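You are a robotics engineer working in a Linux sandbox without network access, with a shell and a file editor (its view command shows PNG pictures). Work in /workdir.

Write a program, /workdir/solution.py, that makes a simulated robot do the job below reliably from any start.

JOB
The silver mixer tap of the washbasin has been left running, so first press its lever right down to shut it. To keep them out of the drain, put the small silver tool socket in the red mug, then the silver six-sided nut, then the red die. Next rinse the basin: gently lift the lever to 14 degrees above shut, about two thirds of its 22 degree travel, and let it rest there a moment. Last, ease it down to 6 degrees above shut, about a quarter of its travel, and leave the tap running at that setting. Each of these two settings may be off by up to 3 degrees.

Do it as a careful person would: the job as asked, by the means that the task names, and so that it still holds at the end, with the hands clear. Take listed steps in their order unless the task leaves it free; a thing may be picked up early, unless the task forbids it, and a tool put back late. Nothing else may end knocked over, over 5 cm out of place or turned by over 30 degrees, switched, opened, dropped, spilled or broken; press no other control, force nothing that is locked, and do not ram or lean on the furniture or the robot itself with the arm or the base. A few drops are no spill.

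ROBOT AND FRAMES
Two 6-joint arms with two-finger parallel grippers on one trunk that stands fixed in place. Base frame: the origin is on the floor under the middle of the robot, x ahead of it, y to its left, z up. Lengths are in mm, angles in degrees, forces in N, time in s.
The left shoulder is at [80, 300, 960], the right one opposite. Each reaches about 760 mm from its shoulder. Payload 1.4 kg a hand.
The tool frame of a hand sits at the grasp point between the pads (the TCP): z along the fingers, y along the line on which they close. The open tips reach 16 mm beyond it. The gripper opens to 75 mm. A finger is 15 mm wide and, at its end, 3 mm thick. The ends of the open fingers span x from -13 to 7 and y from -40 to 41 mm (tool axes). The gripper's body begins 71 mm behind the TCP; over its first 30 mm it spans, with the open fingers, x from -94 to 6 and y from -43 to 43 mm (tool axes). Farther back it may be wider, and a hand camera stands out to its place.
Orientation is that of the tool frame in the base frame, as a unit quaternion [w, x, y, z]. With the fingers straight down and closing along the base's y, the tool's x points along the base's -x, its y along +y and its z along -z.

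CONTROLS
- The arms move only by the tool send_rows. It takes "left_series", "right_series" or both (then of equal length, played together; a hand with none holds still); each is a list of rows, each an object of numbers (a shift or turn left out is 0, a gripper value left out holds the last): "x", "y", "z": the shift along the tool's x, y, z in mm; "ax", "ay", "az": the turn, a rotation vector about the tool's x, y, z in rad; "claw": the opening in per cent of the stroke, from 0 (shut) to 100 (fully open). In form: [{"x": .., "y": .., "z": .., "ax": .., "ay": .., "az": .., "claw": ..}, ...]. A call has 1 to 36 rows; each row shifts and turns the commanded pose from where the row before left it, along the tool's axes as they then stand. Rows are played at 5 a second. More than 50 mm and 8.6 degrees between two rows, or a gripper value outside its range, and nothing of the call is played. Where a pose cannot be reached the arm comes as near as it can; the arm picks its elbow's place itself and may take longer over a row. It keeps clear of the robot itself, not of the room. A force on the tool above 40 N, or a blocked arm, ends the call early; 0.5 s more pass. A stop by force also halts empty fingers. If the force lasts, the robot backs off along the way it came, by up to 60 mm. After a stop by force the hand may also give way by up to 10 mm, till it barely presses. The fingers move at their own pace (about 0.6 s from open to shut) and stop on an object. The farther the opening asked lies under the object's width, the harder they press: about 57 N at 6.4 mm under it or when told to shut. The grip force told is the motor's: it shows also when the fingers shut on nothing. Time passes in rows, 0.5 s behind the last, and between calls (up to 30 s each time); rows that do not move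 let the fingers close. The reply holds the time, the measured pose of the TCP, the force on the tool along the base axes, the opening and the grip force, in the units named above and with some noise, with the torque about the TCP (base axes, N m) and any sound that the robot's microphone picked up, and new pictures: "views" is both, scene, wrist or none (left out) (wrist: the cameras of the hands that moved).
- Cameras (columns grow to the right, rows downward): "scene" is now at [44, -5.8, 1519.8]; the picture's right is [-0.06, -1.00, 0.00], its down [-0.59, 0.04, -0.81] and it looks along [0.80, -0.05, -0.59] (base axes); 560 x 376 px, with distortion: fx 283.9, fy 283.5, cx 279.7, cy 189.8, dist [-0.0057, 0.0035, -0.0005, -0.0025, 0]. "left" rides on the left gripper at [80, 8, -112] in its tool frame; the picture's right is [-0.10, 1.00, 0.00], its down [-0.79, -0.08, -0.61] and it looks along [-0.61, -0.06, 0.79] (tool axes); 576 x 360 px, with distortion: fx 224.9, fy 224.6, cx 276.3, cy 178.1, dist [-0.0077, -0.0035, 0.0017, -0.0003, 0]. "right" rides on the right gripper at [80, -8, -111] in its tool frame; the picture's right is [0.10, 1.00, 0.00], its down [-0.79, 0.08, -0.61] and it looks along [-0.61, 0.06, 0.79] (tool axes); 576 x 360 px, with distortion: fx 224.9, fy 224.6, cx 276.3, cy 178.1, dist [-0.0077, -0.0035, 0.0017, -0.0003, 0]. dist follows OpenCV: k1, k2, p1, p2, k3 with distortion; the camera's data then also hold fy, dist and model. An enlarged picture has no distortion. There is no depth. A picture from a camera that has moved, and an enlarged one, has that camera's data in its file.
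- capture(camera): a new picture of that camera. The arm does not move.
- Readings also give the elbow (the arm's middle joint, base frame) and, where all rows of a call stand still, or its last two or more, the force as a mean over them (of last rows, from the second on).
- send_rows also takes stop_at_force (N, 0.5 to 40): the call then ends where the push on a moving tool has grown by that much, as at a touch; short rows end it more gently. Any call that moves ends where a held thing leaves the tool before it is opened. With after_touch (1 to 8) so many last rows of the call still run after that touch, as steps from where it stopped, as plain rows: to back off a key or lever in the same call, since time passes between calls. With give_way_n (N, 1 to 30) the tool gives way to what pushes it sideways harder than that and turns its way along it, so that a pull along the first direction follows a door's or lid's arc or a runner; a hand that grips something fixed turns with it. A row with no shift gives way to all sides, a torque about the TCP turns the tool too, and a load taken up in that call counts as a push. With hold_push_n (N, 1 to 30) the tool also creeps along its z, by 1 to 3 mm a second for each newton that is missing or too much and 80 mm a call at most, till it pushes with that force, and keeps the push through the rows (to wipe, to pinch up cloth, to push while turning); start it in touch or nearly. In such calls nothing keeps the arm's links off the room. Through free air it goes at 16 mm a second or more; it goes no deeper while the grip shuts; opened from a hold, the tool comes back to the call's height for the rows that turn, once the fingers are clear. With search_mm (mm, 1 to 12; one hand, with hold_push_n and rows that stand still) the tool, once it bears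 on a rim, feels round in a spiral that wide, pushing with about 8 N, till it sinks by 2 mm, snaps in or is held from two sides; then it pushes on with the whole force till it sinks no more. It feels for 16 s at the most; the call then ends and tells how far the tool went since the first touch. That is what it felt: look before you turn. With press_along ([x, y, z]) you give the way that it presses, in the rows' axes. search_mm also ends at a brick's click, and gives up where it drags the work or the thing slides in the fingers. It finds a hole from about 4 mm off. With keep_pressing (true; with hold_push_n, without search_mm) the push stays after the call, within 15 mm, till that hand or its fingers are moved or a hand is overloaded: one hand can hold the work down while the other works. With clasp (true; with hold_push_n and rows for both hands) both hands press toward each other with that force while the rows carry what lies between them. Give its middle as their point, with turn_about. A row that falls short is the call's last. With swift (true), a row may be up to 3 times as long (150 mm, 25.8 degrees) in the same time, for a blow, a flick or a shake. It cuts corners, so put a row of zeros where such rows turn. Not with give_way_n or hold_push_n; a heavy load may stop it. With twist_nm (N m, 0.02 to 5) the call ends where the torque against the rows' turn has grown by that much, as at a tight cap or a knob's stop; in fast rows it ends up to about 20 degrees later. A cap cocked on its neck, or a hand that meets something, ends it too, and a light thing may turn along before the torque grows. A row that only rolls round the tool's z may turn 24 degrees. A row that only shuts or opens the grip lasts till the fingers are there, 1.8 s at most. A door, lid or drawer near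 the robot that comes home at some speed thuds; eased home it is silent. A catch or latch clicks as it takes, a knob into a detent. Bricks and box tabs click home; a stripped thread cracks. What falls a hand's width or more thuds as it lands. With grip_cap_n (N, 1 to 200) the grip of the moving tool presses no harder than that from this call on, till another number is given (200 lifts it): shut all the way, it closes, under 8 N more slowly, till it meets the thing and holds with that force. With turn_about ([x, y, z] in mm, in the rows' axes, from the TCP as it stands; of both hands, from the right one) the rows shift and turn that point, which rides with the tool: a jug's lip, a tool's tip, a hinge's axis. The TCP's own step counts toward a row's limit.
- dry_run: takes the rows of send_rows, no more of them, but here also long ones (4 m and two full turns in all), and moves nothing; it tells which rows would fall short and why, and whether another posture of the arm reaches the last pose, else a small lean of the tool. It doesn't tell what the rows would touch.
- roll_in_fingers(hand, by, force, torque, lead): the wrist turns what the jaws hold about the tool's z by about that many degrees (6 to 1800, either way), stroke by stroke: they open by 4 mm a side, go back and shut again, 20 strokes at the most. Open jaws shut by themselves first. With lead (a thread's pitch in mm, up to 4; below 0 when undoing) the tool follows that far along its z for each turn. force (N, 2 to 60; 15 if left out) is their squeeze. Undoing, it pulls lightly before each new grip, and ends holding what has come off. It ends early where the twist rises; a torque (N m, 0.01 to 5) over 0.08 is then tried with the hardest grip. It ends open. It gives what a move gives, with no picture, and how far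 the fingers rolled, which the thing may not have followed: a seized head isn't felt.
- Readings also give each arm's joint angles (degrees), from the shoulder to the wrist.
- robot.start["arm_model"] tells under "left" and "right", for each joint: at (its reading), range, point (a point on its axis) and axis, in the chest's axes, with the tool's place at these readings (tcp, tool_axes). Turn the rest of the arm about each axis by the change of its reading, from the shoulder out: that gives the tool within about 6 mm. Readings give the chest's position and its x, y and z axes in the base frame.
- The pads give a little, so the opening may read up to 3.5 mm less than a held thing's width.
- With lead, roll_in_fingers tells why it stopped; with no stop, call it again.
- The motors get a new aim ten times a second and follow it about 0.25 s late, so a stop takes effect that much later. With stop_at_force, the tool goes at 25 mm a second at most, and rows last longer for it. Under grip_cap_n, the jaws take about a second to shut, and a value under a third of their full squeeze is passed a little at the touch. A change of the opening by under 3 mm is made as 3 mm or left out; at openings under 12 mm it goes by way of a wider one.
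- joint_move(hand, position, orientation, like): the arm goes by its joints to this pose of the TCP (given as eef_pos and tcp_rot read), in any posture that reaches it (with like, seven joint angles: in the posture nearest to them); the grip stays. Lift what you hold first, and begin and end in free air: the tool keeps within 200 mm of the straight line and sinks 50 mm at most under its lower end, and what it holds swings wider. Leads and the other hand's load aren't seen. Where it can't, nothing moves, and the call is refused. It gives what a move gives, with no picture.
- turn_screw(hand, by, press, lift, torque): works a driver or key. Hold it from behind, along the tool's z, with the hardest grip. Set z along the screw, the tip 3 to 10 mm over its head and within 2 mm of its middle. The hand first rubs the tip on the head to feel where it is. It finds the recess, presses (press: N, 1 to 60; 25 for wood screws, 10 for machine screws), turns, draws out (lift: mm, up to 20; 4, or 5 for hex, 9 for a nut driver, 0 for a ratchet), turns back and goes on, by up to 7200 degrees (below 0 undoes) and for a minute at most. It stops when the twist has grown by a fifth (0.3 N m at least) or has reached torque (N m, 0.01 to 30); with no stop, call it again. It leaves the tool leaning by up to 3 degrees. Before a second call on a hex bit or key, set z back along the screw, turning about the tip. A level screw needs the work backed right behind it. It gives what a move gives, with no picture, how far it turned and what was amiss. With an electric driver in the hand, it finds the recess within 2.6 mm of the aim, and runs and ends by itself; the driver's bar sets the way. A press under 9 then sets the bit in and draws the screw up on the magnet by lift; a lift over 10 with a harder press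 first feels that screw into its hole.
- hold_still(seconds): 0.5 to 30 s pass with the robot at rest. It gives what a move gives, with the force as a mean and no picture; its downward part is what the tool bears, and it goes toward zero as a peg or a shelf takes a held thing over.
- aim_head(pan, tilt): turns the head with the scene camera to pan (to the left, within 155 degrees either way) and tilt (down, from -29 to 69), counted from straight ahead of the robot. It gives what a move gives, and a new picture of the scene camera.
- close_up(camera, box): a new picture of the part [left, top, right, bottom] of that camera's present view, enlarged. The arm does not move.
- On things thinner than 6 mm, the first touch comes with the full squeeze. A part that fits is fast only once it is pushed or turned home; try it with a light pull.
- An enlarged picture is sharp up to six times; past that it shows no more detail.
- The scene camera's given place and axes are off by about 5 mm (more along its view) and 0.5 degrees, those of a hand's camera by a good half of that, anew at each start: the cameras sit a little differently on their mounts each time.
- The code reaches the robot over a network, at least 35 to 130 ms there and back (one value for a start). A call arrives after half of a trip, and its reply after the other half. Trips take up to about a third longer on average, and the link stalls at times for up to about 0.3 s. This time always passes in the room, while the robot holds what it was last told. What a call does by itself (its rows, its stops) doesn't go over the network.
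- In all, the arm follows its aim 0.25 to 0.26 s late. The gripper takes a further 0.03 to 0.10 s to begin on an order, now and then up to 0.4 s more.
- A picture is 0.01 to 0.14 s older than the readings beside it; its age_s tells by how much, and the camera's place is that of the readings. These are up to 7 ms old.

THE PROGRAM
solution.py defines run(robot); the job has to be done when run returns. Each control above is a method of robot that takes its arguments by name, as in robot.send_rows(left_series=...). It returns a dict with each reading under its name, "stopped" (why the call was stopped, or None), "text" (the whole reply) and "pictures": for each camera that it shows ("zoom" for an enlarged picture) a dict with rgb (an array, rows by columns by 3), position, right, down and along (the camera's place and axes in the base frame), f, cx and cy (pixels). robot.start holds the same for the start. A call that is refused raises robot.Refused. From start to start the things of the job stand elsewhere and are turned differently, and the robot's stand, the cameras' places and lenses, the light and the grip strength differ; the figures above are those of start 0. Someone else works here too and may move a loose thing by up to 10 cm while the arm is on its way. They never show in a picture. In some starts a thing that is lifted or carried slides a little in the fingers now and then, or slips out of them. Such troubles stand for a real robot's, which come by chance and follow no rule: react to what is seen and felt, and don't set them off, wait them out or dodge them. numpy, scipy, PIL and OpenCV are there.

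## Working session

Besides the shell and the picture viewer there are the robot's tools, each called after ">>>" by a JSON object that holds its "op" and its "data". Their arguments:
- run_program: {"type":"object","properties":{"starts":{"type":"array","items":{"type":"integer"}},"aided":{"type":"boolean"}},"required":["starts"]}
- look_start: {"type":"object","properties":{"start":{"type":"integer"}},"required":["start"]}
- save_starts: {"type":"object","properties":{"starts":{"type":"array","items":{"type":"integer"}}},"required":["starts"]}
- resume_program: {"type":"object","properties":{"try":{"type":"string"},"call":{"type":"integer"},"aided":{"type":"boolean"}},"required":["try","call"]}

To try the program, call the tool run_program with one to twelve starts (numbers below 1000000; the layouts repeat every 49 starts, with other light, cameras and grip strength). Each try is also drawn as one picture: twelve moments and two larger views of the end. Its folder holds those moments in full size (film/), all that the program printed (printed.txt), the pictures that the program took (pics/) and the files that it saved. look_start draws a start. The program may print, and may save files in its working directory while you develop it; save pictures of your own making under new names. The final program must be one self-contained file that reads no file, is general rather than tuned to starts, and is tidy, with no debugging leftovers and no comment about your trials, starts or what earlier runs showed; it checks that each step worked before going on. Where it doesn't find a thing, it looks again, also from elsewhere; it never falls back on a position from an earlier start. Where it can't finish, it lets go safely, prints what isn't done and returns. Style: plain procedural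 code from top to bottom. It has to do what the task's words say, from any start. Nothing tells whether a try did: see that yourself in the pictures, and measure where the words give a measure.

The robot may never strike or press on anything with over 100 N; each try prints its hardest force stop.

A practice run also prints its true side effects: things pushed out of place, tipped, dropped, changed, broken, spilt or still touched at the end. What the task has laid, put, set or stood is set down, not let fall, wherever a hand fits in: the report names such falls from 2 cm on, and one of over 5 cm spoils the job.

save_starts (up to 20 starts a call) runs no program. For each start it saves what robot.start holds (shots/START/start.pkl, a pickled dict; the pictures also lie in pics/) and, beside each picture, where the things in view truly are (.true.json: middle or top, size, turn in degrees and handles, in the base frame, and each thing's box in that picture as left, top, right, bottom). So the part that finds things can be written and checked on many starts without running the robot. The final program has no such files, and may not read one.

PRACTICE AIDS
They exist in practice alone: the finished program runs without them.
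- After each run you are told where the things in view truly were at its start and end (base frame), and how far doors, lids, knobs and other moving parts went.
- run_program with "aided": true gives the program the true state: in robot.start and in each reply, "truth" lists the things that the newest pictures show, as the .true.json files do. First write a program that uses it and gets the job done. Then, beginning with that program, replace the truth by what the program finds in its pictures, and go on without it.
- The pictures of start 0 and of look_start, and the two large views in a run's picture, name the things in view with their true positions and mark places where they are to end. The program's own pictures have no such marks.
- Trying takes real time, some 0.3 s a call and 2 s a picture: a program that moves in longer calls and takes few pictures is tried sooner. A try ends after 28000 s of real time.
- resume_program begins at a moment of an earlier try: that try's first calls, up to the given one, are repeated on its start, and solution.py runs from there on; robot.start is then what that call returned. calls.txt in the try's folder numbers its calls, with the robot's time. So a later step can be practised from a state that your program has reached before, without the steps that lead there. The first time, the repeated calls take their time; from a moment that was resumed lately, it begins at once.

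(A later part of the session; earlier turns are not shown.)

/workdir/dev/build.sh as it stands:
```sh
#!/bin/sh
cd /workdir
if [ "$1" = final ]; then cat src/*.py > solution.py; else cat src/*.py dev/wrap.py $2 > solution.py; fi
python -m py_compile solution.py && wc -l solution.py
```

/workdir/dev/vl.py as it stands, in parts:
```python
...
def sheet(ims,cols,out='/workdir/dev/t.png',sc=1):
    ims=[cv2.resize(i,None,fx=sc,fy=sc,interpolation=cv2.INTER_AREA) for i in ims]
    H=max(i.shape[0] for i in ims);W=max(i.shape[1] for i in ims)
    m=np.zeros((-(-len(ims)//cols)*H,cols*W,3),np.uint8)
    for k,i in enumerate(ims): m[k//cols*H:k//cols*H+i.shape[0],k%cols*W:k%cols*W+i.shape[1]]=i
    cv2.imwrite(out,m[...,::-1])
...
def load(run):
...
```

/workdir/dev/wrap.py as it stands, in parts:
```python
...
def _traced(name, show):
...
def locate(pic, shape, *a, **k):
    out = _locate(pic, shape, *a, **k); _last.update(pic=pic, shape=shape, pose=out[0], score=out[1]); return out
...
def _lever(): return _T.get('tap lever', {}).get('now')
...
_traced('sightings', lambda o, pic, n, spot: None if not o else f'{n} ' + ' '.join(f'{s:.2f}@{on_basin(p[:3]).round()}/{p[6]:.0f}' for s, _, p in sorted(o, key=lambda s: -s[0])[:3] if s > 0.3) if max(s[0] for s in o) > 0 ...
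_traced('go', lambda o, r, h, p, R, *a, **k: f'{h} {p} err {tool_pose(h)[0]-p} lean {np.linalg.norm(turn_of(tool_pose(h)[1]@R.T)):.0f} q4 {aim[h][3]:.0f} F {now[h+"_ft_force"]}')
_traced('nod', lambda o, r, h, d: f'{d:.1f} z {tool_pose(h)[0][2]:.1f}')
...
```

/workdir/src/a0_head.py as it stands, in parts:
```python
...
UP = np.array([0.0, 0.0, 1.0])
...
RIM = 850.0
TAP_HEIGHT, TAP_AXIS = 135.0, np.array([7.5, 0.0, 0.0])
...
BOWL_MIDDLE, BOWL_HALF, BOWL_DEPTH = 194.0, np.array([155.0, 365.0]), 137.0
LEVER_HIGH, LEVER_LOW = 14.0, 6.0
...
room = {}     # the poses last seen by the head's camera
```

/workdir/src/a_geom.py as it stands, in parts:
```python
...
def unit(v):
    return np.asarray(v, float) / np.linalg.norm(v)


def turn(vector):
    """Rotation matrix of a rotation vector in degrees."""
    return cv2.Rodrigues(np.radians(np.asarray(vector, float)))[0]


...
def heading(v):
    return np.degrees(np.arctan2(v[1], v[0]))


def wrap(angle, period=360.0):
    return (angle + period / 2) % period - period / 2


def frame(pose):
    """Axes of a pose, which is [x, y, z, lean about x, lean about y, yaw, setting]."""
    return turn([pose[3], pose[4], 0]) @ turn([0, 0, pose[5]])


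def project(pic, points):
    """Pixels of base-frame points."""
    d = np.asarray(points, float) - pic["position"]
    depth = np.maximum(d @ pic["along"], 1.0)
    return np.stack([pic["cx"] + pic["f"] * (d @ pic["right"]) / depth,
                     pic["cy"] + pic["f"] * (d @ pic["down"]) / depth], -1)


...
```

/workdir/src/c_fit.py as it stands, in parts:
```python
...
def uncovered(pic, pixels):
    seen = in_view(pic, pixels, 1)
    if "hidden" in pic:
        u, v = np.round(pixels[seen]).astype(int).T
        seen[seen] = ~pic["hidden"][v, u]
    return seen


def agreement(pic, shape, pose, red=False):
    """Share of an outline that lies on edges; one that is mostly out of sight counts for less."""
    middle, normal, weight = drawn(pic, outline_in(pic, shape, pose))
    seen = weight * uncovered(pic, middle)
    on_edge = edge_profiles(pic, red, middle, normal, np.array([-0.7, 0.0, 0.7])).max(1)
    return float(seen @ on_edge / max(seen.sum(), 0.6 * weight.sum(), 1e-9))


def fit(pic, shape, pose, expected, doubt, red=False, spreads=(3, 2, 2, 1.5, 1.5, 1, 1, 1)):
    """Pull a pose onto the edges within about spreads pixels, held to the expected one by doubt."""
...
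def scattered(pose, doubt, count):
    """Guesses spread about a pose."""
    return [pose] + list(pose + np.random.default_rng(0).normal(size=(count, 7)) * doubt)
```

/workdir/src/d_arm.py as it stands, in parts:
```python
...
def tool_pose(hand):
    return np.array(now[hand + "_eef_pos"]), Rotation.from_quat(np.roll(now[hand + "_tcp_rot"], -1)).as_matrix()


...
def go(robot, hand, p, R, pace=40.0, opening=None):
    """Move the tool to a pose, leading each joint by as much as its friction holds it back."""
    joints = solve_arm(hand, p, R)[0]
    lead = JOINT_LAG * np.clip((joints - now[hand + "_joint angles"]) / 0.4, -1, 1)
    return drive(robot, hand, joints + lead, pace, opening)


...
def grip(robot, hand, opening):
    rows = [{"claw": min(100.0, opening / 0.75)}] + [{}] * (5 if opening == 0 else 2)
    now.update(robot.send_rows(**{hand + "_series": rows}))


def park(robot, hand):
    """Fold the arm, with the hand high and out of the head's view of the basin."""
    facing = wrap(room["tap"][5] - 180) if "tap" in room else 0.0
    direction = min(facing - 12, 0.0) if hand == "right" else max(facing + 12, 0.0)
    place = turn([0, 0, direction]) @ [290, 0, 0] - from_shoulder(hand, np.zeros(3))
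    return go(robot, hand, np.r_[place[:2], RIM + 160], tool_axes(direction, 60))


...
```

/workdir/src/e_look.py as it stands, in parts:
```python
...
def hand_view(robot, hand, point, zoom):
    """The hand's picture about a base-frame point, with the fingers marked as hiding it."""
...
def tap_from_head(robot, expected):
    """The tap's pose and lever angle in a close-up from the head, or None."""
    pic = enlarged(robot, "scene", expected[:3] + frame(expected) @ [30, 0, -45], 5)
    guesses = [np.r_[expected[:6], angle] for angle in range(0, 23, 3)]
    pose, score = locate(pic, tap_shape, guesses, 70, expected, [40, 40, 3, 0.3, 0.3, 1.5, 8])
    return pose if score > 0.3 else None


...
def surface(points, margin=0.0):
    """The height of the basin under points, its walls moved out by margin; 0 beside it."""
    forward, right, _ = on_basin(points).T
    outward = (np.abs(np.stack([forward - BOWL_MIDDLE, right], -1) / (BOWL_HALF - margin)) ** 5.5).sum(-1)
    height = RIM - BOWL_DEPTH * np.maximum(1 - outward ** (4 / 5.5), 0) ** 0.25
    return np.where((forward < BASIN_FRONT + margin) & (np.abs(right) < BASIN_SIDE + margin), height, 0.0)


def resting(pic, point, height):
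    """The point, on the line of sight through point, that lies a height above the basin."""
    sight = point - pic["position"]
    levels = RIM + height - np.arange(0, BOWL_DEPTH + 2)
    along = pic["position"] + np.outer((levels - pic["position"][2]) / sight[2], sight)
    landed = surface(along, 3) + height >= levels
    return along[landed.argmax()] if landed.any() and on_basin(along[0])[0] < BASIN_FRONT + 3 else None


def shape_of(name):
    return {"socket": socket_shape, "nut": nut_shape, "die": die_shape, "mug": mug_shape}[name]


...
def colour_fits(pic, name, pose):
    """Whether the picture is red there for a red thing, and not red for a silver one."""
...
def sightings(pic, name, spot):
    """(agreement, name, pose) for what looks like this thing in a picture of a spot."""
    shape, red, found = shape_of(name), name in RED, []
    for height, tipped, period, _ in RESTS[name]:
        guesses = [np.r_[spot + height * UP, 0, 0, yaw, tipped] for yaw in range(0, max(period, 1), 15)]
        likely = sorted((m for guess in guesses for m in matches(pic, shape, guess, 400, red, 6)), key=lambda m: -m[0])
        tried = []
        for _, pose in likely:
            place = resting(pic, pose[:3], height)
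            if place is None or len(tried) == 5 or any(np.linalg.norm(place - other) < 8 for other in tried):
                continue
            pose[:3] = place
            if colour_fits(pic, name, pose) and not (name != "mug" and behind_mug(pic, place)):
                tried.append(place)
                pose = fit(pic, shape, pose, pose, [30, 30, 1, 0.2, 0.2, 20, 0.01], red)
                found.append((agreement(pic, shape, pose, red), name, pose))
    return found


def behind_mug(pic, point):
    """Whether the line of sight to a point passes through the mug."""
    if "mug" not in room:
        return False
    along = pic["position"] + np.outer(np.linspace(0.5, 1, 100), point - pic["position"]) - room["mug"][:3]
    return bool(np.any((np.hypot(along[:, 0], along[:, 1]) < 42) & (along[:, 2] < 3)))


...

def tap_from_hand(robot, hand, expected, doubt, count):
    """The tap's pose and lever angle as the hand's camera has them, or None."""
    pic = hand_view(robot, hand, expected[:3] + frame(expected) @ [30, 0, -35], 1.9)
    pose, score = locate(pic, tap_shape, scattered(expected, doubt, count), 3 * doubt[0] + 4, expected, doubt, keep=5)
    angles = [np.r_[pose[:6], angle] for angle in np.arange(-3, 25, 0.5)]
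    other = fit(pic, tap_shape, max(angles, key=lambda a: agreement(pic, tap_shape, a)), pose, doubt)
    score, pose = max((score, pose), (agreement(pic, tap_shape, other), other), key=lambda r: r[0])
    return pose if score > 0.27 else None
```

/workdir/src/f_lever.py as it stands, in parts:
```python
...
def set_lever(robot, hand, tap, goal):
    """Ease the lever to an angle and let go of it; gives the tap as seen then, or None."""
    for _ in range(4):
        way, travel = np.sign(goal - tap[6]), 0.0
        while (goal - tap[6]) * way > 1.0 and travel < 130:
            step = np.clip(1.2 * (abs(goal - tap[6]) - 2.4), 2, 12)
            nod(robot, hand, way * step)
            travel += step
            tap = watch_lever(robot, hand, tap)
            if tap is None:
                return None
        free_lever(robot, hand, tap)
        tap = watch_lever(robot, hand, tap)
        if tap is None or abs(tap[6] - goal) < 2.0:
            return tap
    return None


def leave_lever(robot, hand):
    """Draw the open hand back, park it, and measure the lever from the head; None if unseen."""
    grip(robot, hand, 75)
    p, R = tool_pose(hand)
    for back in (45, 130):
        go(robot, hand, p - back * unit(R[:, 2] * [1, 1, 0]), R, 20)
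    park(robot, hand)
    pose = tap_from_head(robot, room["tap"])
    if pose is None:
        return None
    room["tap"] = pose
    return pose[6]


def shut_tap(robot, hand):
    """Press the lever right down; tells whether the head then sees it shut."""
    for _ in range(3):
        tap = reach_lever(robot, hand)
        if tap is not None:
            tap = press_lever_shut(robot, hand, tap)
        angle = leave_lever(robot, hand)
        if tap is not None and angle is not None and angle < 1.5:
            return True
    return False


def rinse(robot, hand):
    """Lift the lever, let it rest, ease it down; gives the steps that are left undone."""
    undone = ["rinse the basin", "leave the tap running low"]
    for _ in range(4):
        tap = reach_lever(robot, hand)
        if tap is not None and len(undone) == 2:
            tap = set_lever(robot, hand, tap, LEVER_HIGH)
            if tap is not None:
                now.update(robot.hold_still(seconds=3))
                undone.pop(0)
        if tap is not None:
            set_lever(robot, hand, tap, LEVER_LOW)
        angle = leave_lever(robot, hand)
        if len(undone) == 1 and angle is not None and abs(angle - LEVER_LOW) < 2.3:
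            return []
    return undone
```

```bash
cd /workdir && awk '/shut_tap ==>/{f=1} /rinse ==>/{f=0} f' runs/015_start2/printed.txt | grep -v -E "tap_from|nod" | sed -e 's/ F \[.*//' -e 's/\[[0-9.]*s\]//' | cut -c1-210 | head -82
```

```text
#42 t54 shut_tap ==> True 
#43 t54 sightings mug 0.68@[ 320. -337.   97.]/0 0.33@[ 281. -363.   59.]/0 
#43 t54 sightings socket 0.40@[ 364. -213.   16.]/-0 0.33@[ 186. -400.   11.]/90 0.30@[ 209. -362.  -32.]/90 
#43 t54 sightings nut 0.71@[ 350. -222.    7.]/-0 0.36@[ 354. -219.   11.]/90 
#43 t54 sightings die 0.71@[ 350. -262.   11.]/0 
#44 t54 sightings socket 0.67@[359. -57.  16.]/-0 0.44@[ 177.    2. -126.]/90 0.41@[365. -68.  11.]/90 
#44 t54 sightings nut 0.74@[ 350. -222.    7.]/-0 0.51@[ 245.  -93. -130.]/-0 0.48@[363. -59.  11.]/90 
#44 t54 sightings die 0.66@[ 351. -262.   11.]/0 
#44 t54 survey mug [683.8 -17.4 944.7   0.2   0. ] err [-16.2 -12.4  46.7] at [ 319.8 -337.4] | socket [ 476.8 -210.   863.    -0.    -0. ] err [-5.2  3.  -0. ] at [359.2 -57.4] | nut [587.2 -87.9 854.   19.1  
#44 t54 plan_grasp socket right dir 12 swing 0 tilt 25 gap 87 
#45 t59 go right [ 473.8 -210.7  990. ] err [-1.3 -0.7 -1.2] lean 0 q4 79
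#46 t60 go right [ 473.8 -210.7  931.8] err [-1.  -0.7 -1.1] lean 0 q4 93
#47 t60 thing_from_hand socket [10.3 -0.3 -1.4 -0.6 -2.5 -0.  -0. ] in tool [16.2 -2.  68.7] w 40.1 s0.66 
#48 t62 go right [ 484.1 -211.   897.4] err [-2.1 -1.2 -1.3] lean 0 q4 95
#49 t62 thing_from_hand socket [10.6 -2.9 -1.  -0.7 -2.4 -0.  -0. ] in tool [ 9.6 -1.8 33.1] w 40.1 s0.59 
#50 t64 go right [ 484.4 -213.5  862.8] err [-1.5 -1.6  4.3] lean 0 q4 100
#51 t64 thing_from_hand socket [ 6.6 -4.1  1.5  0.9 -0.4 -0.1 -0. ] in tool [0.5 0.8 2.6] w 39.8 s0.68 
#52 t66 grip right 0 -> 15.6 58.7 N at [ 485.2 -213.6  867. ] 
#52 t66 pick_up ==> True 
#53 t68 go right [ 485.2 -213.6  947. ] err [-1.9 -0.6 -0.8] lean 1 q4 86
#54 t69 go right [ 485.2 -213.6  990. ] err [-2.2 -0.7 -5.6] lean 1 q4 76
#55 t74 go right [684.9 -17.  989.7] err [-2.4 -2.  -0.8] lean 1 q4 28
#56 t74 thing_from_hand mug [10.8 -1.8  6.2 -0.1 -0.6  0.2  0. ] in tool [27.7 -5.4 28.2] w 15.4 s0.71 
#57 t75 go right [695.7 -18.7 980.9] err [-3.  -0.2  0.3] lean 2 q4 28
#58 t75 thing_from_hand mug [ 8.8 -6.1  7.2 -0.1 -0.7  0.1  0. ] in tool [26.9 -4.2 11.9] w 15.1 s0.73 
#59 t76 go right [693.7 -23.  955.9] err [ -3.3  -2.5 -14.7] lean 2 q4 33
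#60 t76 thing_from_hand mug [ 7.2 -5.6  9.2  0.7 -2.7  0.1  0. ] in tool [-11.6   2.   -5.3] w 15.1 s0.57 
#61 t78 grip right 24 -> 24.2 0.1 N at [691.8 -24.4 946.4] 
#61 t78 put_in_mug ==> True 
#62 t80 go right [691.8 -24.4 990. ] err [-2.  -1.4 -1.8] lean 2 q4 28
#63 t85 go right [ 242.3 -525.5 1010. ] err [-2.9 -2.4  1.6] lean 1 q4 143
#63 t85 stow ==> True 
#64 t85 sightings mug 0.70@[ 320. -337.   97.]/0 0.34@[ 279. -364.   55.]/0 
#64 t85 sightings nut 0.72@[ 350. -222.    7.]/-0 0.36@[ 354. -219.   11.]/90 
#64 t85 sightings die 0.71@[ 350. -262.   11.]/0 
#64 t85 survey mug [683.9 -17.6 944.7   0.2   0. ] err [-16.1 -12.6  46.7] at [ 319.6 -337.3] | nut [587.3 -87.9 854.   18.1  -0. ] err [-5.7  2.1  0. ] at [ 350.3 -221.8] | die [612.4 -56.9 858.   48.1   0. ] 
#64 t85 plan_grasp nut right dir 43 swing 21 tilt 30 gap 17 
#65 t91 go right [584.3 -90.7 990. ] err [-3.   0.1 -0.5] lean 5 q4 28
#66 t92 go right [584.3 -90.7 931.6] err [-2.5 -2.3 -8.3] lean 1 q4 32
#67 t92 thing_from_hand nut [ 7.2 -3.   5.9  0.3 -0.2 23.8 -0. ] in tool [21.8 -7.3 60.5] w 40.3 s0.68 
#68 t94 go right [591.5 -93.8 904.5] err [-1.8 -2.1 -1.6] lean 0 q4 38
#69 t94 thing_from_hand nut [ 7.1 -4.5  5.   0.4 -0.5 20.9 -0. ] in tool [16.8 -0.6 40.9] w 40.3 s0.69 
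#70 t96 go right [591.4 -95.3 868.6] err [-2.4 -0.5  0.7] lean 0 q4 48
#71 t96 thing_from_hand nut [ 7.1 -4.4  4.9  0.8 -0.  22.8 -0. ] in tool [-0.2 -1.2 12.2] w 40.3 s0.67 
#72 t98 grip right 0 -> 15.1 59.2 N at [589.8 -94.4 869.8] 
#72 t98 pick_up ==> True 
#73 t100 go right [589.8 -94.4 949.8] err [-2.4 -0.6 -6.8] lean 1 q4 28
#74 t101 go right [589.8 -94.4 990. ] err [-2.7 -0.9  1.2] lean 6 q4 28
#75 t104 go right [685.  -17.1 989.7] err [-2.  -1.1 -0.3] lean 1 q4 28
#76 t104 thing_from_hand mug [10.  -2.   6.3 -0.1 -0.6  0.2  0. ] in tool [28.9 -5.8 27.1] w 15.1 s0.73 
#77 t105 go right [695.  -19.1 980.9] err [-3.1 -0.5  3.5] lean 2 q4 28
#78 t105 thing_from_hand mug [ 9.6 -5.9  6.5 -0.2 -0.4  0.1  0. ] in tool [29.5 -4.3 15.4] w 15.1 s0.73 
#79 t107 go right [694.6 -23.  955.1] err [-1.7 -1.8 -4.6] lean 0 q4 32
#80 t107 thing_from_hand mug [ 6.6 -6.1  9.2  1.  -3.3  0.1  0. ] in tool [-2.   2.  -3.2] w 15.1 s0.64 
#81 t108 grip right 24 -> 24.0 0.1 N at [693.2 -25.2 948.5] 
#81 t108 put_in_mug ==> True 
#82 t110 go right [693.2 -25.2 990. ] err [-2.  -0.9  0.9] lean 2 q4 28
#83 t116 go right [ 242.3 -525.5 1010. ] err [-1.7 -2.3  2. ] lean 1 q4 143
#83 t116 stow ==> True 
#84 t116 sightings mug 0.69@[ 320. -337.   97.]/0 0.34@[ 281. -363.   59.]/0 
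#84 t116 sightings die 0.72@[ 350. -262.   11.]/0 
#84 t116 survey mug [683.9 -17.6 944.7   0.2   0. ] err [-16.1 -12.6  46.7] at [ 319.6 -337.3] | die [612.3 -57.  858.   47.8   0. ] err [-5.7  2.   0. ] at [ 350.4 -261.6] 
#84 t116 plan_grasp die right dir 45 swing 21 tilt 40 gap 13 
#85 t121 go right [607.9 -61.4 990. ] err [-1.7  1.4 -7.1] lean 3 q4 28
#86 t123 go right [607.9 -61.4 930.8] err [-2.2 -1.4 -7.3] lean 1 q4 43
#87 t123 thing_from_hand die [ 7.5 -4.8  7.2  0.1 -0.1 53.5  0. ] in tool [28.8 -9.4 51.8] w 40.1 s0.90 
#88 t124 go right [615.3 -66.2 905. ] err [-1.1 -2.5 -0.3] lean 0 q4 46
#89 t124 thing_from_hand die [ 6.  -6.5  6.7  0.1  0.7 55.6  0. ] in tool [20.8  0.9 34.8] w 40.1 s0.90 
#90 t126 go right [613.8 -67.9 869.5] err [-1.6 -1.2 -0.6] lean 0 q4 54
#91 t126 thing_from_hand die [ 4.1 -7.6  6.2  0.5 -0.1 55.3  0. ] in tool [-1.7  0.3  7.6] w 40.1 s0.79 
#92 t128 grip right 0 -> 15.1 58.8 N at [612.4 -68.8 869.3] 
#92 t128 pick_up ==> True 
#93 t130 go right [612.4 -68.8 949.3] err [-2.  -0.8 -2.2] lean 0 q4 32
#94 t132 go right [612.4 -68.8 990. ] err [-2.1 -2.  -0.5] lean 3 q4 28
#95 t134 go right [685.  -17.2 989.7] err [-1.7 -1.1  2.8] lean 1 q4 28
#96 t134 thing_from_hand mug [ 9.5 -2.1  6.3 -0.2 -0.6  0.2  0. ] in tool [32.2 -5.6 27.7] w 15.1 s0.74 
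#97 t135 go right [694.5 -19.3 980.9] err [-2.6 -0.4 -1.7] lean 2 q4 28
#98 t135 thing_from_hand mug [ 8.6 -6.2  7.5 -0.1 -0.8  0.2  0. ] in tool [24.3 -4.  11.9] w 15.1 s0.76 
#99 t137 go right [693.6 -23.3 956.2] err [ -2.9  -1.9 -12.1] lean 1 q4 33
#100 t137 thing_from_hand mug [ 7.4 -5.2  8.5  0.6 -2.6  0.2  0. ] in tool [-8.5  1.9 -3.3] w 15.1 s0.58 
#101 t139 grip right 24 -> 24.0 0.1 N at [690.6 -24.3 944.9] 
#101 t139 put_in_mug ==> True 
```

```bash
cd /workdir && awk '/shut_tap ==>/{f=1} /rinse ==>/{f=0} f' runs/015_start5/printed.txt | grep -E "plan_grasp|thing_from|==>|!!|sightings" | sed -e 's/ F \[.*//' -e 's/\[[0-9.]*s\]//' | cut -c1-170 | head -60
```

```text
#48 t59 shut_tap ==> True 
#49 t59 sightings mug 0.45@[ 272. -359.   48.]/0 
#49 t59 sightings socket 0.64@[ 356. -161.   15.]/0 0.44@[ 314. -389.   11.]/90 0.41@[ 360. -172.   11.]/90 
#49 t59 sightings nut 0.57@[ 342. -243.    6.]/-0 0.57@[ 252. -169. -129.]/0 0.49@[ 311. -380.   10.]/90 
#49 t59 sightings die 0.61@[ 259. -304. -106.]/0 
#50 t59 sightings socket 0.65@[ 356. -161.   15.]/0 0.46@[ 359. -173.   11.]/90 0.41@[ 176.   -3. -126.]/90 
#50 t59 sightings nut 0.54@[ 252. -168. -129.]/-0 0.52@[ 360. -161.   10.]/90 0.42@[ 187. -246. -120.]/90 
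#50 t59 sightings die 0.55@[ 338. -277.   10.]/0 0.51@[ 261. -301. -106.]/0 
#51 t59 sightings socket 0.41@[ 183.   -1. -122.]/-0 0.38@[366. 318.  11.]/90 0.37@[341. 353.  11.]/90 
#51 t59 sightings nut 0.48@[318. 359.  10.]/90 0.45@[383. 277.  10.]/90 0.42@[346. 379.  10.]/90 
#52 t59 sightings mug 0.47@[ 276. -357.   58.]/0 0.45@[ 314. -344.   97.]/0 0.33@[ 268. -360.   37.]/0 
#52 t59 sightings socket 0.64@[ 356. -161.   15.]/0 0.42@[ 312. -391.   11.]/90 0.41@[ 341. -376.   11.]/90 
#52 t59 sightings nut 0.56@[ 252. -169. -129.]/0 0.56@[ 343. -243.    6.]/-0 0.46@[ 255. -169. -125.]/90 
#52 t59 sightings die 0.62@[ 259. -303. -106.]/0 
#53 t59 sightings socket 0.65@[ 356. -161.   15.]/0 0.44@[ 359. -172.   11.]/90 0.41@[ 175.   -8. -126.]/90 
#53 t59 sightings nut 0.56@[ 251. -168. -130.]/-0 0.51@[ 255. -168. -125.]/90 0.45@[ 171.  -39. -127.]/90 
#54 t59 sightings mug 0.56@[ 291. -352.   73.]/0 0.43@[ 314. -344.   97.]/0 0.34@[ 258. -361.   40.]/0 
#54 t59 sightings socket 0.64@[ 356. -161.   15.]/0 0.43@[ 177.   -4. -126.]/90 0.41@[ 312. -391.   11.]/90 
#54 t59 sightings nut 0.58@[ 252. -169. -129.]/0 0.54@[ 342. -243.    6.]/-0 0.50@[ 255. -168. -125.]/90 
#54 t59 sightings die 0.62@[ 259. -303. -106.]/0 
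#54 t59 plan_grasp socket left dir -35 swing -0 tilt 25 gap 108 
#57 t67 thing_from_hand socket [ 4.5 15.4 -4.6  2.4  1.   0.   0. ] in tool [31.5 15.7 63.8] w 40.0 s0.64 
#59 t69 thing_from_hand socket [ 4.6 13.  -5.5  2.3  1.8  0.   0. ] in tool [11.  -1.6 36. ] w 40.0 s0.61 
#61 t71 thing_from_hand socket [ 5.4  9.4 -6.5  2.5  2.2  0.   0. ] in tool [-3.8 -1.9  7. ] w 40.0 s0.70 
#64 t75 thing_from_hand socket [ 5.2  8.6 -6.2  2.6  2.   0.   0. ] in tool [-0.1 -1.1  5.3] w 40.0 s0.73 
#65 t77 pick_up ==> True 
#69 t84 thing_from_hand mug [-18.7   0.2  18.8   1.4   2.6   0.3   0. ] in tool [25.9 -4.5 19.2] w 15.4 s0.70 
#71 t85 thing_from_hand mug [-20.3  -2.2  18.5   2.    3.1   0.4   0. ] in tool [ 8.9 -2.1 27.4] w 15.2 s0.67 
#73 t87 thing_from_hand mug [-17.9  -4.   18.6   2.3   3.    0.4   0. ] in tool [-8.9 -1.7 -6.5] w 15.2 s0.61 
#74 t88 put_in_mug ==> True 
#76 t92 stow ==> True 
#77 t92 sightings mug 0.49@[ 276. -358.   51.]/0 
#77 t92 sightings nut 0.57@[ 342. -243.    6.]/-0 0.43@[ 316. -400.   10.]/90 0.39@[ 347. -241.   10.]/90 
#77 t92 sightings die 0.61@[ 259. -304. -106.]/0 
#78 t92 sightings nut 0.44@[ 186. -246. -120.]/90 0.39@[ 350. -241.   10.]/90 0.34@[ 262. -266. -120.]/0 
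#78 t92 sightings die 0.55@[ 338. -277.   10.]/0 0.50@[ 261. -301. -106.]/0 
#79 t92 sightings nut 0.48@[318. 359.  10.]/90 0.47@[384. 277.  10.]/90 0.38@[346. 379.  10.]/90 
#80 t92 sightings mug 0.69@[ 311. -342.   97.]/0 0.61@[ 310. -343.   97.]/0 0.43@[ 264. -361.   44.]/0 
#80 t92 sightings nut 0.42@[ 347. -241.   10.]/90 0.38@[ 262. -265. -120.]/0 0.35@[ 191. -253. -118.]/90 
#80 t92 sightings die 0.62@[ 259. -303. -105.]/0 
#80 t92 plan_grasp nut left dir -18 swing 7 tilt 25 gap 17 
#83 t97 thing_from_hand nut [ 0.7 14.9 -5.1  0.5  1.2 14.   0. ] in tool [36.2 15.1 75.5] w 40.3 s0.61 
#85 t99 thing_from_hand nut [ 1.4 12.8 -6.3  0.9  1.4 13.1  0. ] in tool [14.7 -1.7 42. ] w 40.3 s0.55 
#87 t101 thing_from_hand nut [ 2.8 10.4 -6.6  1.9  2.3 11.1  0. ] in tool [ 7.2  0.1 12.9] w 40.3 s0.71 
#90 t104 thing_from_hand nut [ 3.9  9.5 -7.5  1.7  2.3 15.1  0. ] in tool [ 4.6 -0.3 13.6] w 40.3 s0.71 
#91 t107 pick_up ==> True 
#95 t112 thing_from_hand mug [ 0.3 10.4 -5.7  1.5  2.3  0.5  0. ] in tool [16.6 10.2 45.8] w 15.1 s0.64 
#97 t113 thing_from_hand mug [-0.2  9.1 -5.   2.   3.   0.6  0. ] in tool [ 6.7 -1.1 25.8] w 15.1 s0.72 
#99 t115 thing_from_hand mug [ 1.6  5.9 -4.8  2.3  3.   0.7  0. ] in tool [-7.1 -2.1 -5.2] w 15.1 s0.60 
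#100 t116 put_in_mug ==> True 
#102 t120 stow ==> True 
#103 t120 sightings mug 0.50@[ 276. -358.   51.]/0 
#103 t120 sightings die 0.77@[ 340. -280.   10.]/0 
#106 t120 sightings mug 0.70@[ 311. -342.   97.]/0 0.61@[ 310. -343.   97.]/0 0.44@[ 264. -361.   44.]/0 
#106 t120 sightings die 0.75@[ 340. -280.   10.]/0 0.61@[ 262. -307. -104.]/0 
#106 t120 plan_grasp die left dir 28 swing 49 tilt 50 gap 12 
#109 t125 thing_from_hand die [-2.1 16.4 -5.1  1.1  0.6 21.1  0. ] in tool [47.6 15.5 59.4] w 40.1 s0.87 
#111 t126 thing_from_hand die [  6.   16.1 -11.4   0.1   1.9  12.    0. ] in tool [22.7 -5.2 39.8] w 40.1 s0.69 
#113 t128 thing_from_hand die [  9.   16.7 -11.7   0.4   1.   11.4   0. ] in tool [19.8 -1.8 31.7] w 40.1 s0.78 
#115 t130 thing_from_hand die [11.9 15.6 -8.7  1.5  1.6  9.7  0. ] in tool [ 0.3 -1.1 14. ] w 40.2 s0.73 
```

```bash
cd /workdir/dev && cat > q.py <<'E'
from vl import *
V={v['i']:v for v in load('015_start5')}
ims=[V[i]['pic']['rgb'].copy() for i in (49,50,52,53,55)]+[[v for v in V.values() if v['cam']=='scene' and not v['zoom']][-1]['pic']['rgb']]
sheet(ims,3,sc=.9)
E
python q.py; grep -E "tap_from_head|survey" ../runs/015_start5/printed.txt | cut -c1-420
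```

```text
#11 t17 tap_from_head [ 813.3 -139.3  983.5   -0.1    0.   179.5   17.5] true [826.0, -132.0, 985.0] 20.0 s0.54 [0.3s]
#48 t59 tap_from_head [ 814.1 -139.3  982.9   -0.1    0.   179.5   -1.9] true [826.0, -132.0, 985.0] -0.0 s0.44 [0.3s]
#54 t59 survey mug [525.9 215.4 921.3   0.    0. ] err [ 20.9 -14.6  23.3] at [ 291.4 -352.1] | socket [459.5  24.5 863.    0.    0. ] err [-1.5 -3.5 -0. ] at [ 356.1 -160.6] | nut [563.3  31.5 719.    2.6   0. ] err [  89.3  -79.5 -135. ] at [ 252.4 -168.5] | die [558.2 166.3 742.   37.1   0. ] err [  80.2   21.3 -116. ] at [ 258.7 -303.3] [3.7s]
#80 t92 survey mug [506.  205.8 944.7   0.4   0. ] err [  2.  -24.2  46.7] at [ 311.2 -342.3] | nut [474.  106.8 854.   14.7  -0. ] err [ 0.  -4.2  0. ] at [ 342.4 -243. ] | die [557.5 166.5 743.   36.2   0. ] err [  79.5   21.5 -115. ] at [ 259.4 -303.4] [1.3s]
#106 t120 survey mug [506.  205.9 944.7   0.3   0. ] err [  2.  -24.1  46.7] at [ 311.3 -342.4] | die [476.7 143.9 858.   27.1   0. ] err [ 0.7 -5.1 -0. ] at [ 340.  -280.1] [0.5s]
#178 t203 tap_from_head [ 814.9 -139.4  981.5   -0.2    0.1  179.6    4.7] true [826.0, -132.0, 985.0] 7.4 s0.53 [0.3s]Traceback (most recent call last):
  File "/workdir/dev/q.py", line 3, in <module>
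    ims=[V[i]['pic']['rgb'].copy() for i in (49,50,52,53,55)]+[[v for v in V.values() if v['cam']=='scene' and not v['zoom']][-1]['pic']['rgb']]
         ~^^^
KeyError: 55
```

View /workdir/dev/t.png

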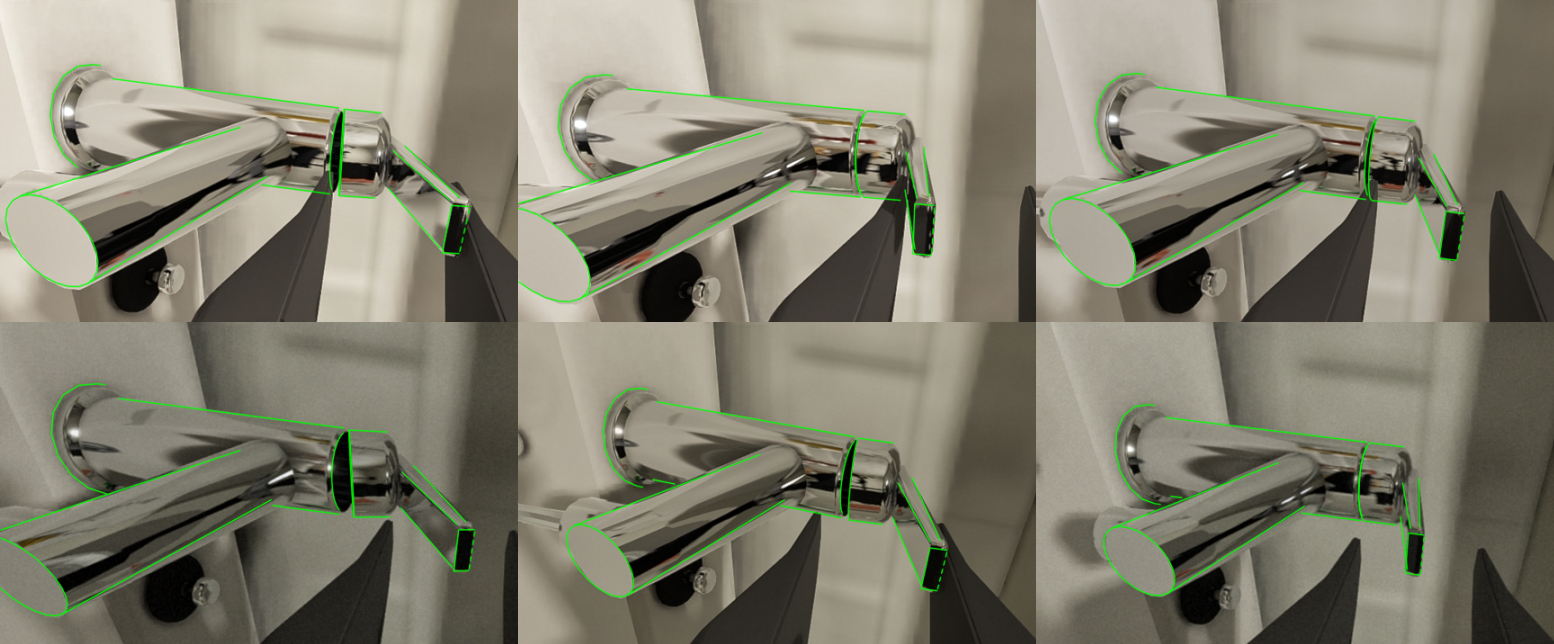

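```bash
cd /workdir && python - <<'E'
s=open('src/e_look.py').read()
old=s[s.index('def resting('):s.index('def shape_of')]
new='''def resting_places(pic, point, height):
    """Where on the line of sight through point a thing may rest: on the rim, or in the bowl."""
    sight = point - pic["position"]
    levels = RIM + height - np.arange(0, BOWL_DEPTH + 2)
    along = pic["position"] + np.outer((levels - pic["position"][2]) / sight[2], sight)
    places = [along[0]] if surface(along[0], 15) == RIM else []
    landed = (surface(along) + height >= levels) & (levels < RIM + height - 0.7 * BOWL_DEPTH)
    if height < 30 and 0 < surface(along[0], -12) < RIM and landed.any():
        places.append(along[landed.argmax()])
    return places


'''
s=s.replace(old,new)
old=s[s.index("            place = resting(pic"):s.index("    return found\n\n\ndef behind_mug")]
new='''            if len(tried) == 5 or any(np.linalg.norm(pose[:3] - other) < 8 for other in tried):
                continue
            places = resting_places(pic, pose[:3], height)
            if places and colour_fits(pic, name, pose) and not (name != "mug" and behind_mug(pic, places[0])):
                tried.append(pose[:3])
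                for place in places:
                    guess = np.r_[place, pose[3:]]
                    fitted = fit(pic, shape, guess, guess, [30, 30, 1, 0.2, 0.2, 20, 0.01], red)
                    found.append((agreement(pic, shape, fitted, red) - 0.05 * (place[2] < RIM), name, fitted))
'''
s=s.replace(old,new)
old=s[s.index('def tap_from_hand'):]
new='''def angle_by_gap(pic, tap):
    """The lever's angle from the width of the black gap under its cap, if that shows clearly."""
    R = frame(tap)
    around = np.radians(heading((pic["position"] - tap[:3]) @ R) + np.arange(-45, 46, 3))
    ring = np.c_[np.cos(around), np.sin(around), 0 * around]
    grey = cv2.GaussianBlur(np.log(pic["rgb"].mean(2).astype(np.float32) + 25), (0, 0), 0.7)

    def brightening(edge):
        at = project(pic, (edge[:, None] + np.arange(-1.5, 1.55, 0.1)[:, None] * UP) @ R.T + tap[:3])
        values = cv2.remap(grey, at.astype(np.float32), None, cv2.INTER_CUBIC)
        return (values[:, 4:] - values[:, :-4]) * uncovered(pic, at[:, 15])[:, None]

    below = np.maximum(-brightening(20.5 * ring - 7.4 * UP + TAP_AXIS), 0)
    angles = tap[6] + np.arange(-3, 3.05, 0.1)
    above = [np.maximum(brightening((22 * ring - 7 * UP + TAP_AXIS) @ turn([0, angle, 0])), 0) for angle in angles]
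    contrast = np.sqrt(below * above).mean(1).max(1)
    return angles[contrast.argmax()] if tap[6] > 3 and contrast.max() > 0.25 else tap[6]


def tap_from_hand(robot, hand, expected, doubt, count):
    """The tap's pose and lever angle as the hand's camera has them, or None."""
    pic = hand_view(robot, hand, expected[:3] + frame(expected) @ [45, 0, -35], 1.8)
    loose = 1.5 * np.array(doubt)
    pose, score = locate(pic, tap_shape, scattered(expected, doubt, count), 3 * doubt[0] + 4, expected, loose, keep=6)
    angles = [np.r_[pose[:6], angle] for angle in np.arange(-1, 23, 0.5)]
    other = fit(pic, tap_shape, max(angles, key=lambda a: agreement(pic, tap_shape, a)), pose, loose)
    score, pose = max((score, pose), (agreement(pic, tap_shape, other), other), key=lambda r: r[0])
    pose[6] = (pose[6] + 2 * angle_by_gap(pic, pose)) / 3
    return pose if score > 0.3 else None
'''
s=s.replace(old,new)
open('src/e_look.py','w').write(s)

s=open('src/f_lever.py').read()
old=s[s.index('def leave_lever'):s.index('def shut_tap')]
new='''def leave_lever(robot, hand, tap):
    """Draw the open hand back and park it; gives the angle at which the lever is left, or None."""
    grip(robot, hand, 75)
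    p, R = tool_pose(hand)
    go(robot, hand, p - 50 * unit(R[:, 2] * [1, 1, 0]), R, 20)
    if tap is not None:
        tap = tap_from_hand(robot, hand, tap, [4, 4, 4, 1.2, 1.2, 1.2, 2], 25)
    go(robot, hand, p - 130 * unit(R[:, 2] * [1, 1, 0]), R, 20)
    park(robot, hand)
    from_head = tap_from_head(robot, room["tap"])
    if from_head is not None:
        room["tap"] = from_head
    return next((pose[6] for pose in (tap, from_head) if pose is not None), None)


'''
s=s.replace(old,new)
s=s.replace("        angle = leave_lever(robot, hand)\n        if tap is not None and angle is not None and angle < 1.5:","        angle = leave_lever(robot, hand, tap)\n        if tap is not None and angle is not None and angle < 2.0:")
s=s.replace("            set_lever(robot, hand, tap, LEVER_LOW)\n        angle = leave_lever(robot, hand)","            tap = set_lever(robot, hand, tap, LEVER_LOW)\n        angle = leave_lever(robot, hand, tap)")
s=s.replace("abs(angle - LEVER_LOW) < 2.3","abs(angle - LEVER_LOW) < 2.0").replace("abs(tap[6] - goal) < 2.0","abs(tap[6] - goal) < 1.7")
open('src/f_lever.py','w').write(s)
s=open('dev/wrap.py').read()
s=s.replace("_traced('go',","_traced('angle_by_gap', lambda o, pic, tap: f'fit {tap[6]:.1f} gap {o:.1f} true {_lever()}')\n_traced('go',")
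open('dev/wrap.py','w').write(s)
E
dev/build.sh dev
```

```text
1067 solution.py
```

>>> {"op": "run_program", "data": {"starts": [1,3,4,6,7,8], "aided": true}}

```text
start 1: the program ran to its end; ended at 192 s after 169 calls; force stops 0; side effects: none; picture: runs/016_start1/film.png
truly, at the start (base frame, mm): tap lever middle [818.0, -188.0, 1001.0], turned to 20.0 degrees (shut 0.0, open 22.0); socket middle [486.0, 1.0, 863.0], turned 56.0 degrees; mug middle [535.0, 194.0, 898.0], turned 86.0 degrees; nut middle [468.0, -73.0, 854.0], turned -137.0 degrees; dice middle [489.0, 64.0, 858.0], turned 127.0 degrees; plug middle [827.0, -289.0, 863.0], turned -94.0 degrees; right vanity unit door middle [458.0, -357.0, 461.0], turned to 0.0 degrees (shut 0.0, open 108.0)
truly, at the end (base frame, mm): tap lever middle [815.0, -188.0, 997.0], turned to 5.2 degrees (shut 0.0, open 22.0); socket middle [536.0, 170.0, 864.0], turned 117.0 degrees; mug middle [535.0, 194.0, 898.0], turned 85.0 degrees; dice middle [527.0, 197.0, 872.0], turned -95.0 degrees; guest towel middle [436.0, -624.0, 1114.0], its own corners [[363.0, -628.0, 987.0], [521.0, -646.0, 993.0], [504.0, -618.0, 991.0], [346.0, -606.0, 1000.0]], 7% lying open
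truly, parts that move: tap lever turns from 0 (shut) to 22 (open) degrees: 20 at the start, -0 to 20 on the way, 5.2 at the end; right vanity unit door turns from 0 (shut) to 108 (open) degrees: 0 at the start, 0 to 0 on the way, 0 at the end; soap dispenser pump slides from 0 (shut) to 13 (open) mm: -0 at the start, -0 to -0 on the way, -0 at the end; left vanity unit door turns from 0 (shut) to 108 (open) degrees: 0 at the start, 0 to 0 on the way, 0 at the end
The job is done.

start 3: the program ran to its end; ended at 287 s after 227 calls; force stops 0; side effects: none; picture: runs/016_start3/film.png
truly, at the start (base frame, mm): tap lever middle [611.0, -566.0, 1001.0], turned to 20.0 degrees (shut 0.0, open 22.0); socket middle [408.0, -269.0, 863.0], turned -132.0 degrees; mug middle [615.0, -90.0, 898.0], turned 48.0 degrees; dice middle [537.0, -134.0, 858.0], turned -91.0 degrees; plug middle [557.0, -651.0, 863.0], turned -132.0 degrees
truly, at the end (base frame, mm): tap lever middle [608.0, -563.0, 998.0], turned to 7.5 degrees (shut 0.0, open 22.0); mug middle [616.0, -90.0, 898.0], turned 48.0 degrees; guest towel middle [43.0, -683.0, 1114.0], its own corners [[-18.0, -643.0, 987.0], [97.0, -752.0, 993.0], [101.0, -719.0, 991.0], [-18.0, -614.0, 1000.0]], 7% lying open; soap dispenser pump middle [424.0, -802.0, 1008.0], slid to -0.0 (shut 0.0, open 13.0); soap dispenser middle [415.0, -806.0, 918.0], turned -152.0 degrees; plug middle [557.0, -651.0, 863.0], turned -132.0 degrees
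truly, parts that move: tap lever turns from 0 (shut) to 22 (open) degrees: 20 at the start, -0 to 20 on the way, 7.5 at the end; soap dispenser pump slides from 0 (shut) to 13 (open) mm: -0 at the start, -0 to -0 on the way, -0 at the end; left vanity unit door turns from 0 (shut) to 108 (open) degrees: 0 at the start, 0 to 0 on the way, 0 at the end
#60 t73 pick_up ==> False [0.6s]
#79 t99 pick_up ==> False [0.5s]
#100 t126 pick_up ==> False [0.6s]
The job is done.

start 4: the program ran to its end; ended at 182 s after 160 calls; force stops 0; side effects: none; picture: runs/016_start4/film.png
truly, at the start (base frame, mm): tap lever middle [847.0, -163.0, 1001.0], turned to 20.0 degrees (shut 0.0, open 22.0); socket middle [496.0, -65.0, 863.0], turned 88.0 degrees; mug middle [520.0, 182.0, 898.0], turned 93.0 degrees; nut middle [495.0, 47.0, 854.0], turned -87.0 degrees; dice middle [502.0, 96.0, 858.0], turned -175.0 degrees; guest towel middle [520.0, -641.0, 1114.0], its own corners [[448.0, -655.0, 987.0], [608.0, -654.0, 993.0], [587.0, -627.0, 991.0], [429.0, -635.0, 1000.0]], 7% lying open; right vanity unit door middle [510.0, -374.0, 461.0], turned to 0.0 degrees (shut 0.0, open 108.0)
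truly, at the end (base frame, mm): tap lever middle [843.0, -163.0, 997.0], turned to 5.9 degrees (shut 0.0, open 22.0); socket middle [524.0, 159.0, 864.0], turned 100.0 degrees; mug middle [519.0, 182.0, 898.0], turned 92.0 degrees; nut middle [533.0, 179.0, 864.0], turned 116.0 degrees; dice middle [517.0, 184.0, 864.0], turned -97.0 degrees; guest towel middle [520.0, -641.0, 1114.0], its own corners [[448.0, -655.0, 987.0], [608.0, -654.0, 993.0], [587.0, -627.0, 991.0], [429.0, -635.0, 1000.0]], 7% lying open
truly, parts that move: tap lever turns from 0 (shut) to 22 (open) degrees: 20 at the start, -0 to 20 on the way, 5.9 at the end; right vanity unit door turns from 0 (shut) to 108 (open) degrees: 0 at the start, 0 to 0 on the way, 0 at the end; soap dispenser pump slides from 0 (shut) to 13 (open) mm: -0 at the start, -0 to -0 on the way, -0 at the end; left vanity unit door turns from 0 (shut) to 108 (open) degrees: 0 at the start, 0 to 0 on the way, 0 at the end
The job is done.

start 6: the program ran to its end; ended at 208 s after 183 calls; force stops 0; side effects: none; picture: runs/016_start6/film.png
truly, at the start (base frame, mm): tap lever middle [830.0, -138.0, 1001.0], turned to 20.0 degrees (shut 0.0, open 22.0); socket middle [467.0, 60.0, 863.0], turned 114.0 degrees; mug middle [508.0, 211.0, 898.0], turned 92.0 degrees; nut middle [470.0, 111.0, 854.0], turned 142.0 degrees; dice middle [479.0, -7.0, 858.0], turned 102.0 degrees; guest towel middle [497.0, -612.0, 1114.0], its own corners [[425.0, -625.0, 987.0], [584.0, -626.0, 993.0], [563.0, -599.0, 991.0], [405.0, -604.0, 1000.0]], 7% lying open; right vanity unit door middle [490.0, -345.0, 461.0], turned to 0.0 degrees (shut 0.0, open 108.0); toothbrush middle [824.0, 205.0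, 948.0], turned 120.0 degrees
truly, at the end (base frame, mm): tap lever middle [826.0, -138.0, 997.0], turned to 5.7 degrees (shut 0.0, open 22.0); socket middle [524.0, 197.0, 864.0], turned 103.0 degrees; mug middle [508.0, 211.0, 898.0], turned 92.0 degrees; nut middle [490.0, 187.0, 860.0], turned 125.0 degrees; dice middle [501.0, 208.0, 864.0], turned -103.0 degrees; guest towel middle [497.0, -612.0, 1114.0], its own corners [[425.0, -625.0, 987.0], [584.0, -626.0, 993.0], [563.0, -599.0, 991.0], [405.0, -604.0, 1000.0]], 7% lying open
truly, parts that move: tap lever turns from 0 (shut) to 22 (open) degrees: 20 at the start, -0 to 20 on the way, 5.7 at the end; right vanity unit door turns from 0 (shut) to 108 (open) degrees: 0 at the start, 0 to 0 on the way, 0 at the end; soap dispenser pump slides from 0 (shut) to 13 (open) mm: -0 at the start, -0 to -0 on the way, -0 at the end; left vanity unit door turns from 0 (shut) to 108 (open) degrees: 0 at the start, 0 to 0 on the way, 0 at the end
#100 t118 pick_up ==> False [0.6s]
The job is done.

start 7: the program ran to its end; ended at 180 s after 159 calls; force stops 0; side effects: none; picture: runs/016_start7/film.png
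truly, at the start (base frame, mm): tap lever middle [846.0, -109.0, 1001.0], turned to 20.0 degrees (shut 0.0, open 22.0); socket middle [489.0, -29.0, 863.0], turned -100.0 degrees; mug middle [516.0, 232.0, 898.0], turned 93.0 degrees; nut middle [479.0, 89.0, 854.0], turned -138.0 degrees; dice middle [496.0, 142.0, 858.0], turned 105.0 degrees; guest towel middle [524.0, -591.0, 1114.0], its own corners [[452.0, -605.0, 987.0], [611.0, -603.0, 993.0], [590.0, -576.0, 991.0], [432.0, -585.0, 1000.0]], 7% lying open; right vanity unit door middle [511.0, -324.0, 461.0], turned to 0.0 degrees (shut 0.0, open 108.0)
truly, at the end (base frame, mm): tap lever middle [843.0, -110.0, 998.0], turned to 7.5 degrees (shut 0.0, open 22.0); socket middle [525.0, 219.0, 864.0], turned -122.0 degrees; mug middle [515.0, 232.0, 898.0], turned 93.0 degrees; nut middle [503.0, 205.0, 860.0], turned 26.0 degrees; guest towel middle [524.0, -591.0, 1114.0], its own corners [[452.0, -605.0, 987.0], [611.0, -603.0, 993.0], [590.0, -576.0, 991.0], [432.0, -585.0, 1000.0]], 7% lying open
truly, parts that move: tap lever turns from 0 (shut) to 22 (open) degrees: 20 at the start, -0 to 20 on the way, 7.5 at the end; right vanity unit door turns from 0 (shut) to 108 (open) degrees: 0 at the start, 0 to 0 on the way, 0 at the end; soap dispenser pump slides from 0 (shut) to 13 (open) mm: -0 at the start, -0 to -0 on the way, -0 at the end; left vanity unit door turns from 0 (shut) to 108 (open) degrees: 0 at the start, 0 to 0 on the way, 0 at the end
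The job is done.

start 8: the program ran to its end; ended at 197 s after 165 calls; force stops 0; side effects: none; picture: runs/016_start8/film.png
truly, at the start (base frame, mm): tap lever middle [817.0, -205.0, 1001.0], turned to 20.0 degrees (shut 0.0, open 22.0); socket middle [460.0, -57.0, 863.0], turned 136.0 degrees; mug middle [498.0, 147.0, 898.0], turned 91.0 degrees; nut middle [471.0, 12.0, 854.0], turned -89.0 degrees; dice middle [462.0, 64.0, 858.0], turned -123.0 degrees; plug middle [836.0, -304.0, 863.0], turned -89.0 degrees; right vanity unit door middle [476.0, -409.0, 461.0], turned to 0.0 degrees (shut 0.0, open 108.0); toothbrush middle [814.0, 138.0, 948.0], turned 120.0 degrees
truly, at the end (base frame, mm): tap lever middle [814.0, -205.0, 998.0], turned to 7.2 degrees (shut 0.0, open 22.0); mug middle [497.0, 147.0, 898.0], turned 91.0 degrees; nut middle [502.0, 105.0, 864.0], turned 111.0 degrees; dice middle [519.0, 131.0, 871.0], turned -22.0 degrees; guest towel middle [482.0, -677.0, 1114.0], its own corners [[409.0, -689.0, 987.0], [568.0, -691.0, 993.0], [548.0, -664.0, 991.0], [390.0, -668.0, 1000.0]], 7% lying open
truly, parts that move: tap lever turns from 0 (shut) to 22 (open) degrees: 20 at the start, -0 to 20 on the way, 7.2 at the end; right vanity unit door turns from 0 (shut) to 108 (open) degrees: 0 at the start, 0 to 0 on the way, 0 at the end; soap dispenser pump slides from 0 (shut) to 13 (open) mm: -0 at the start, -0 to -0 on the way, -0 at the end; left vanity unit door turns from 0 (shut) to 108 (open) degrees: 0 at the start, 0 to 0 on the way, 0 at the end
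The job is done.
```

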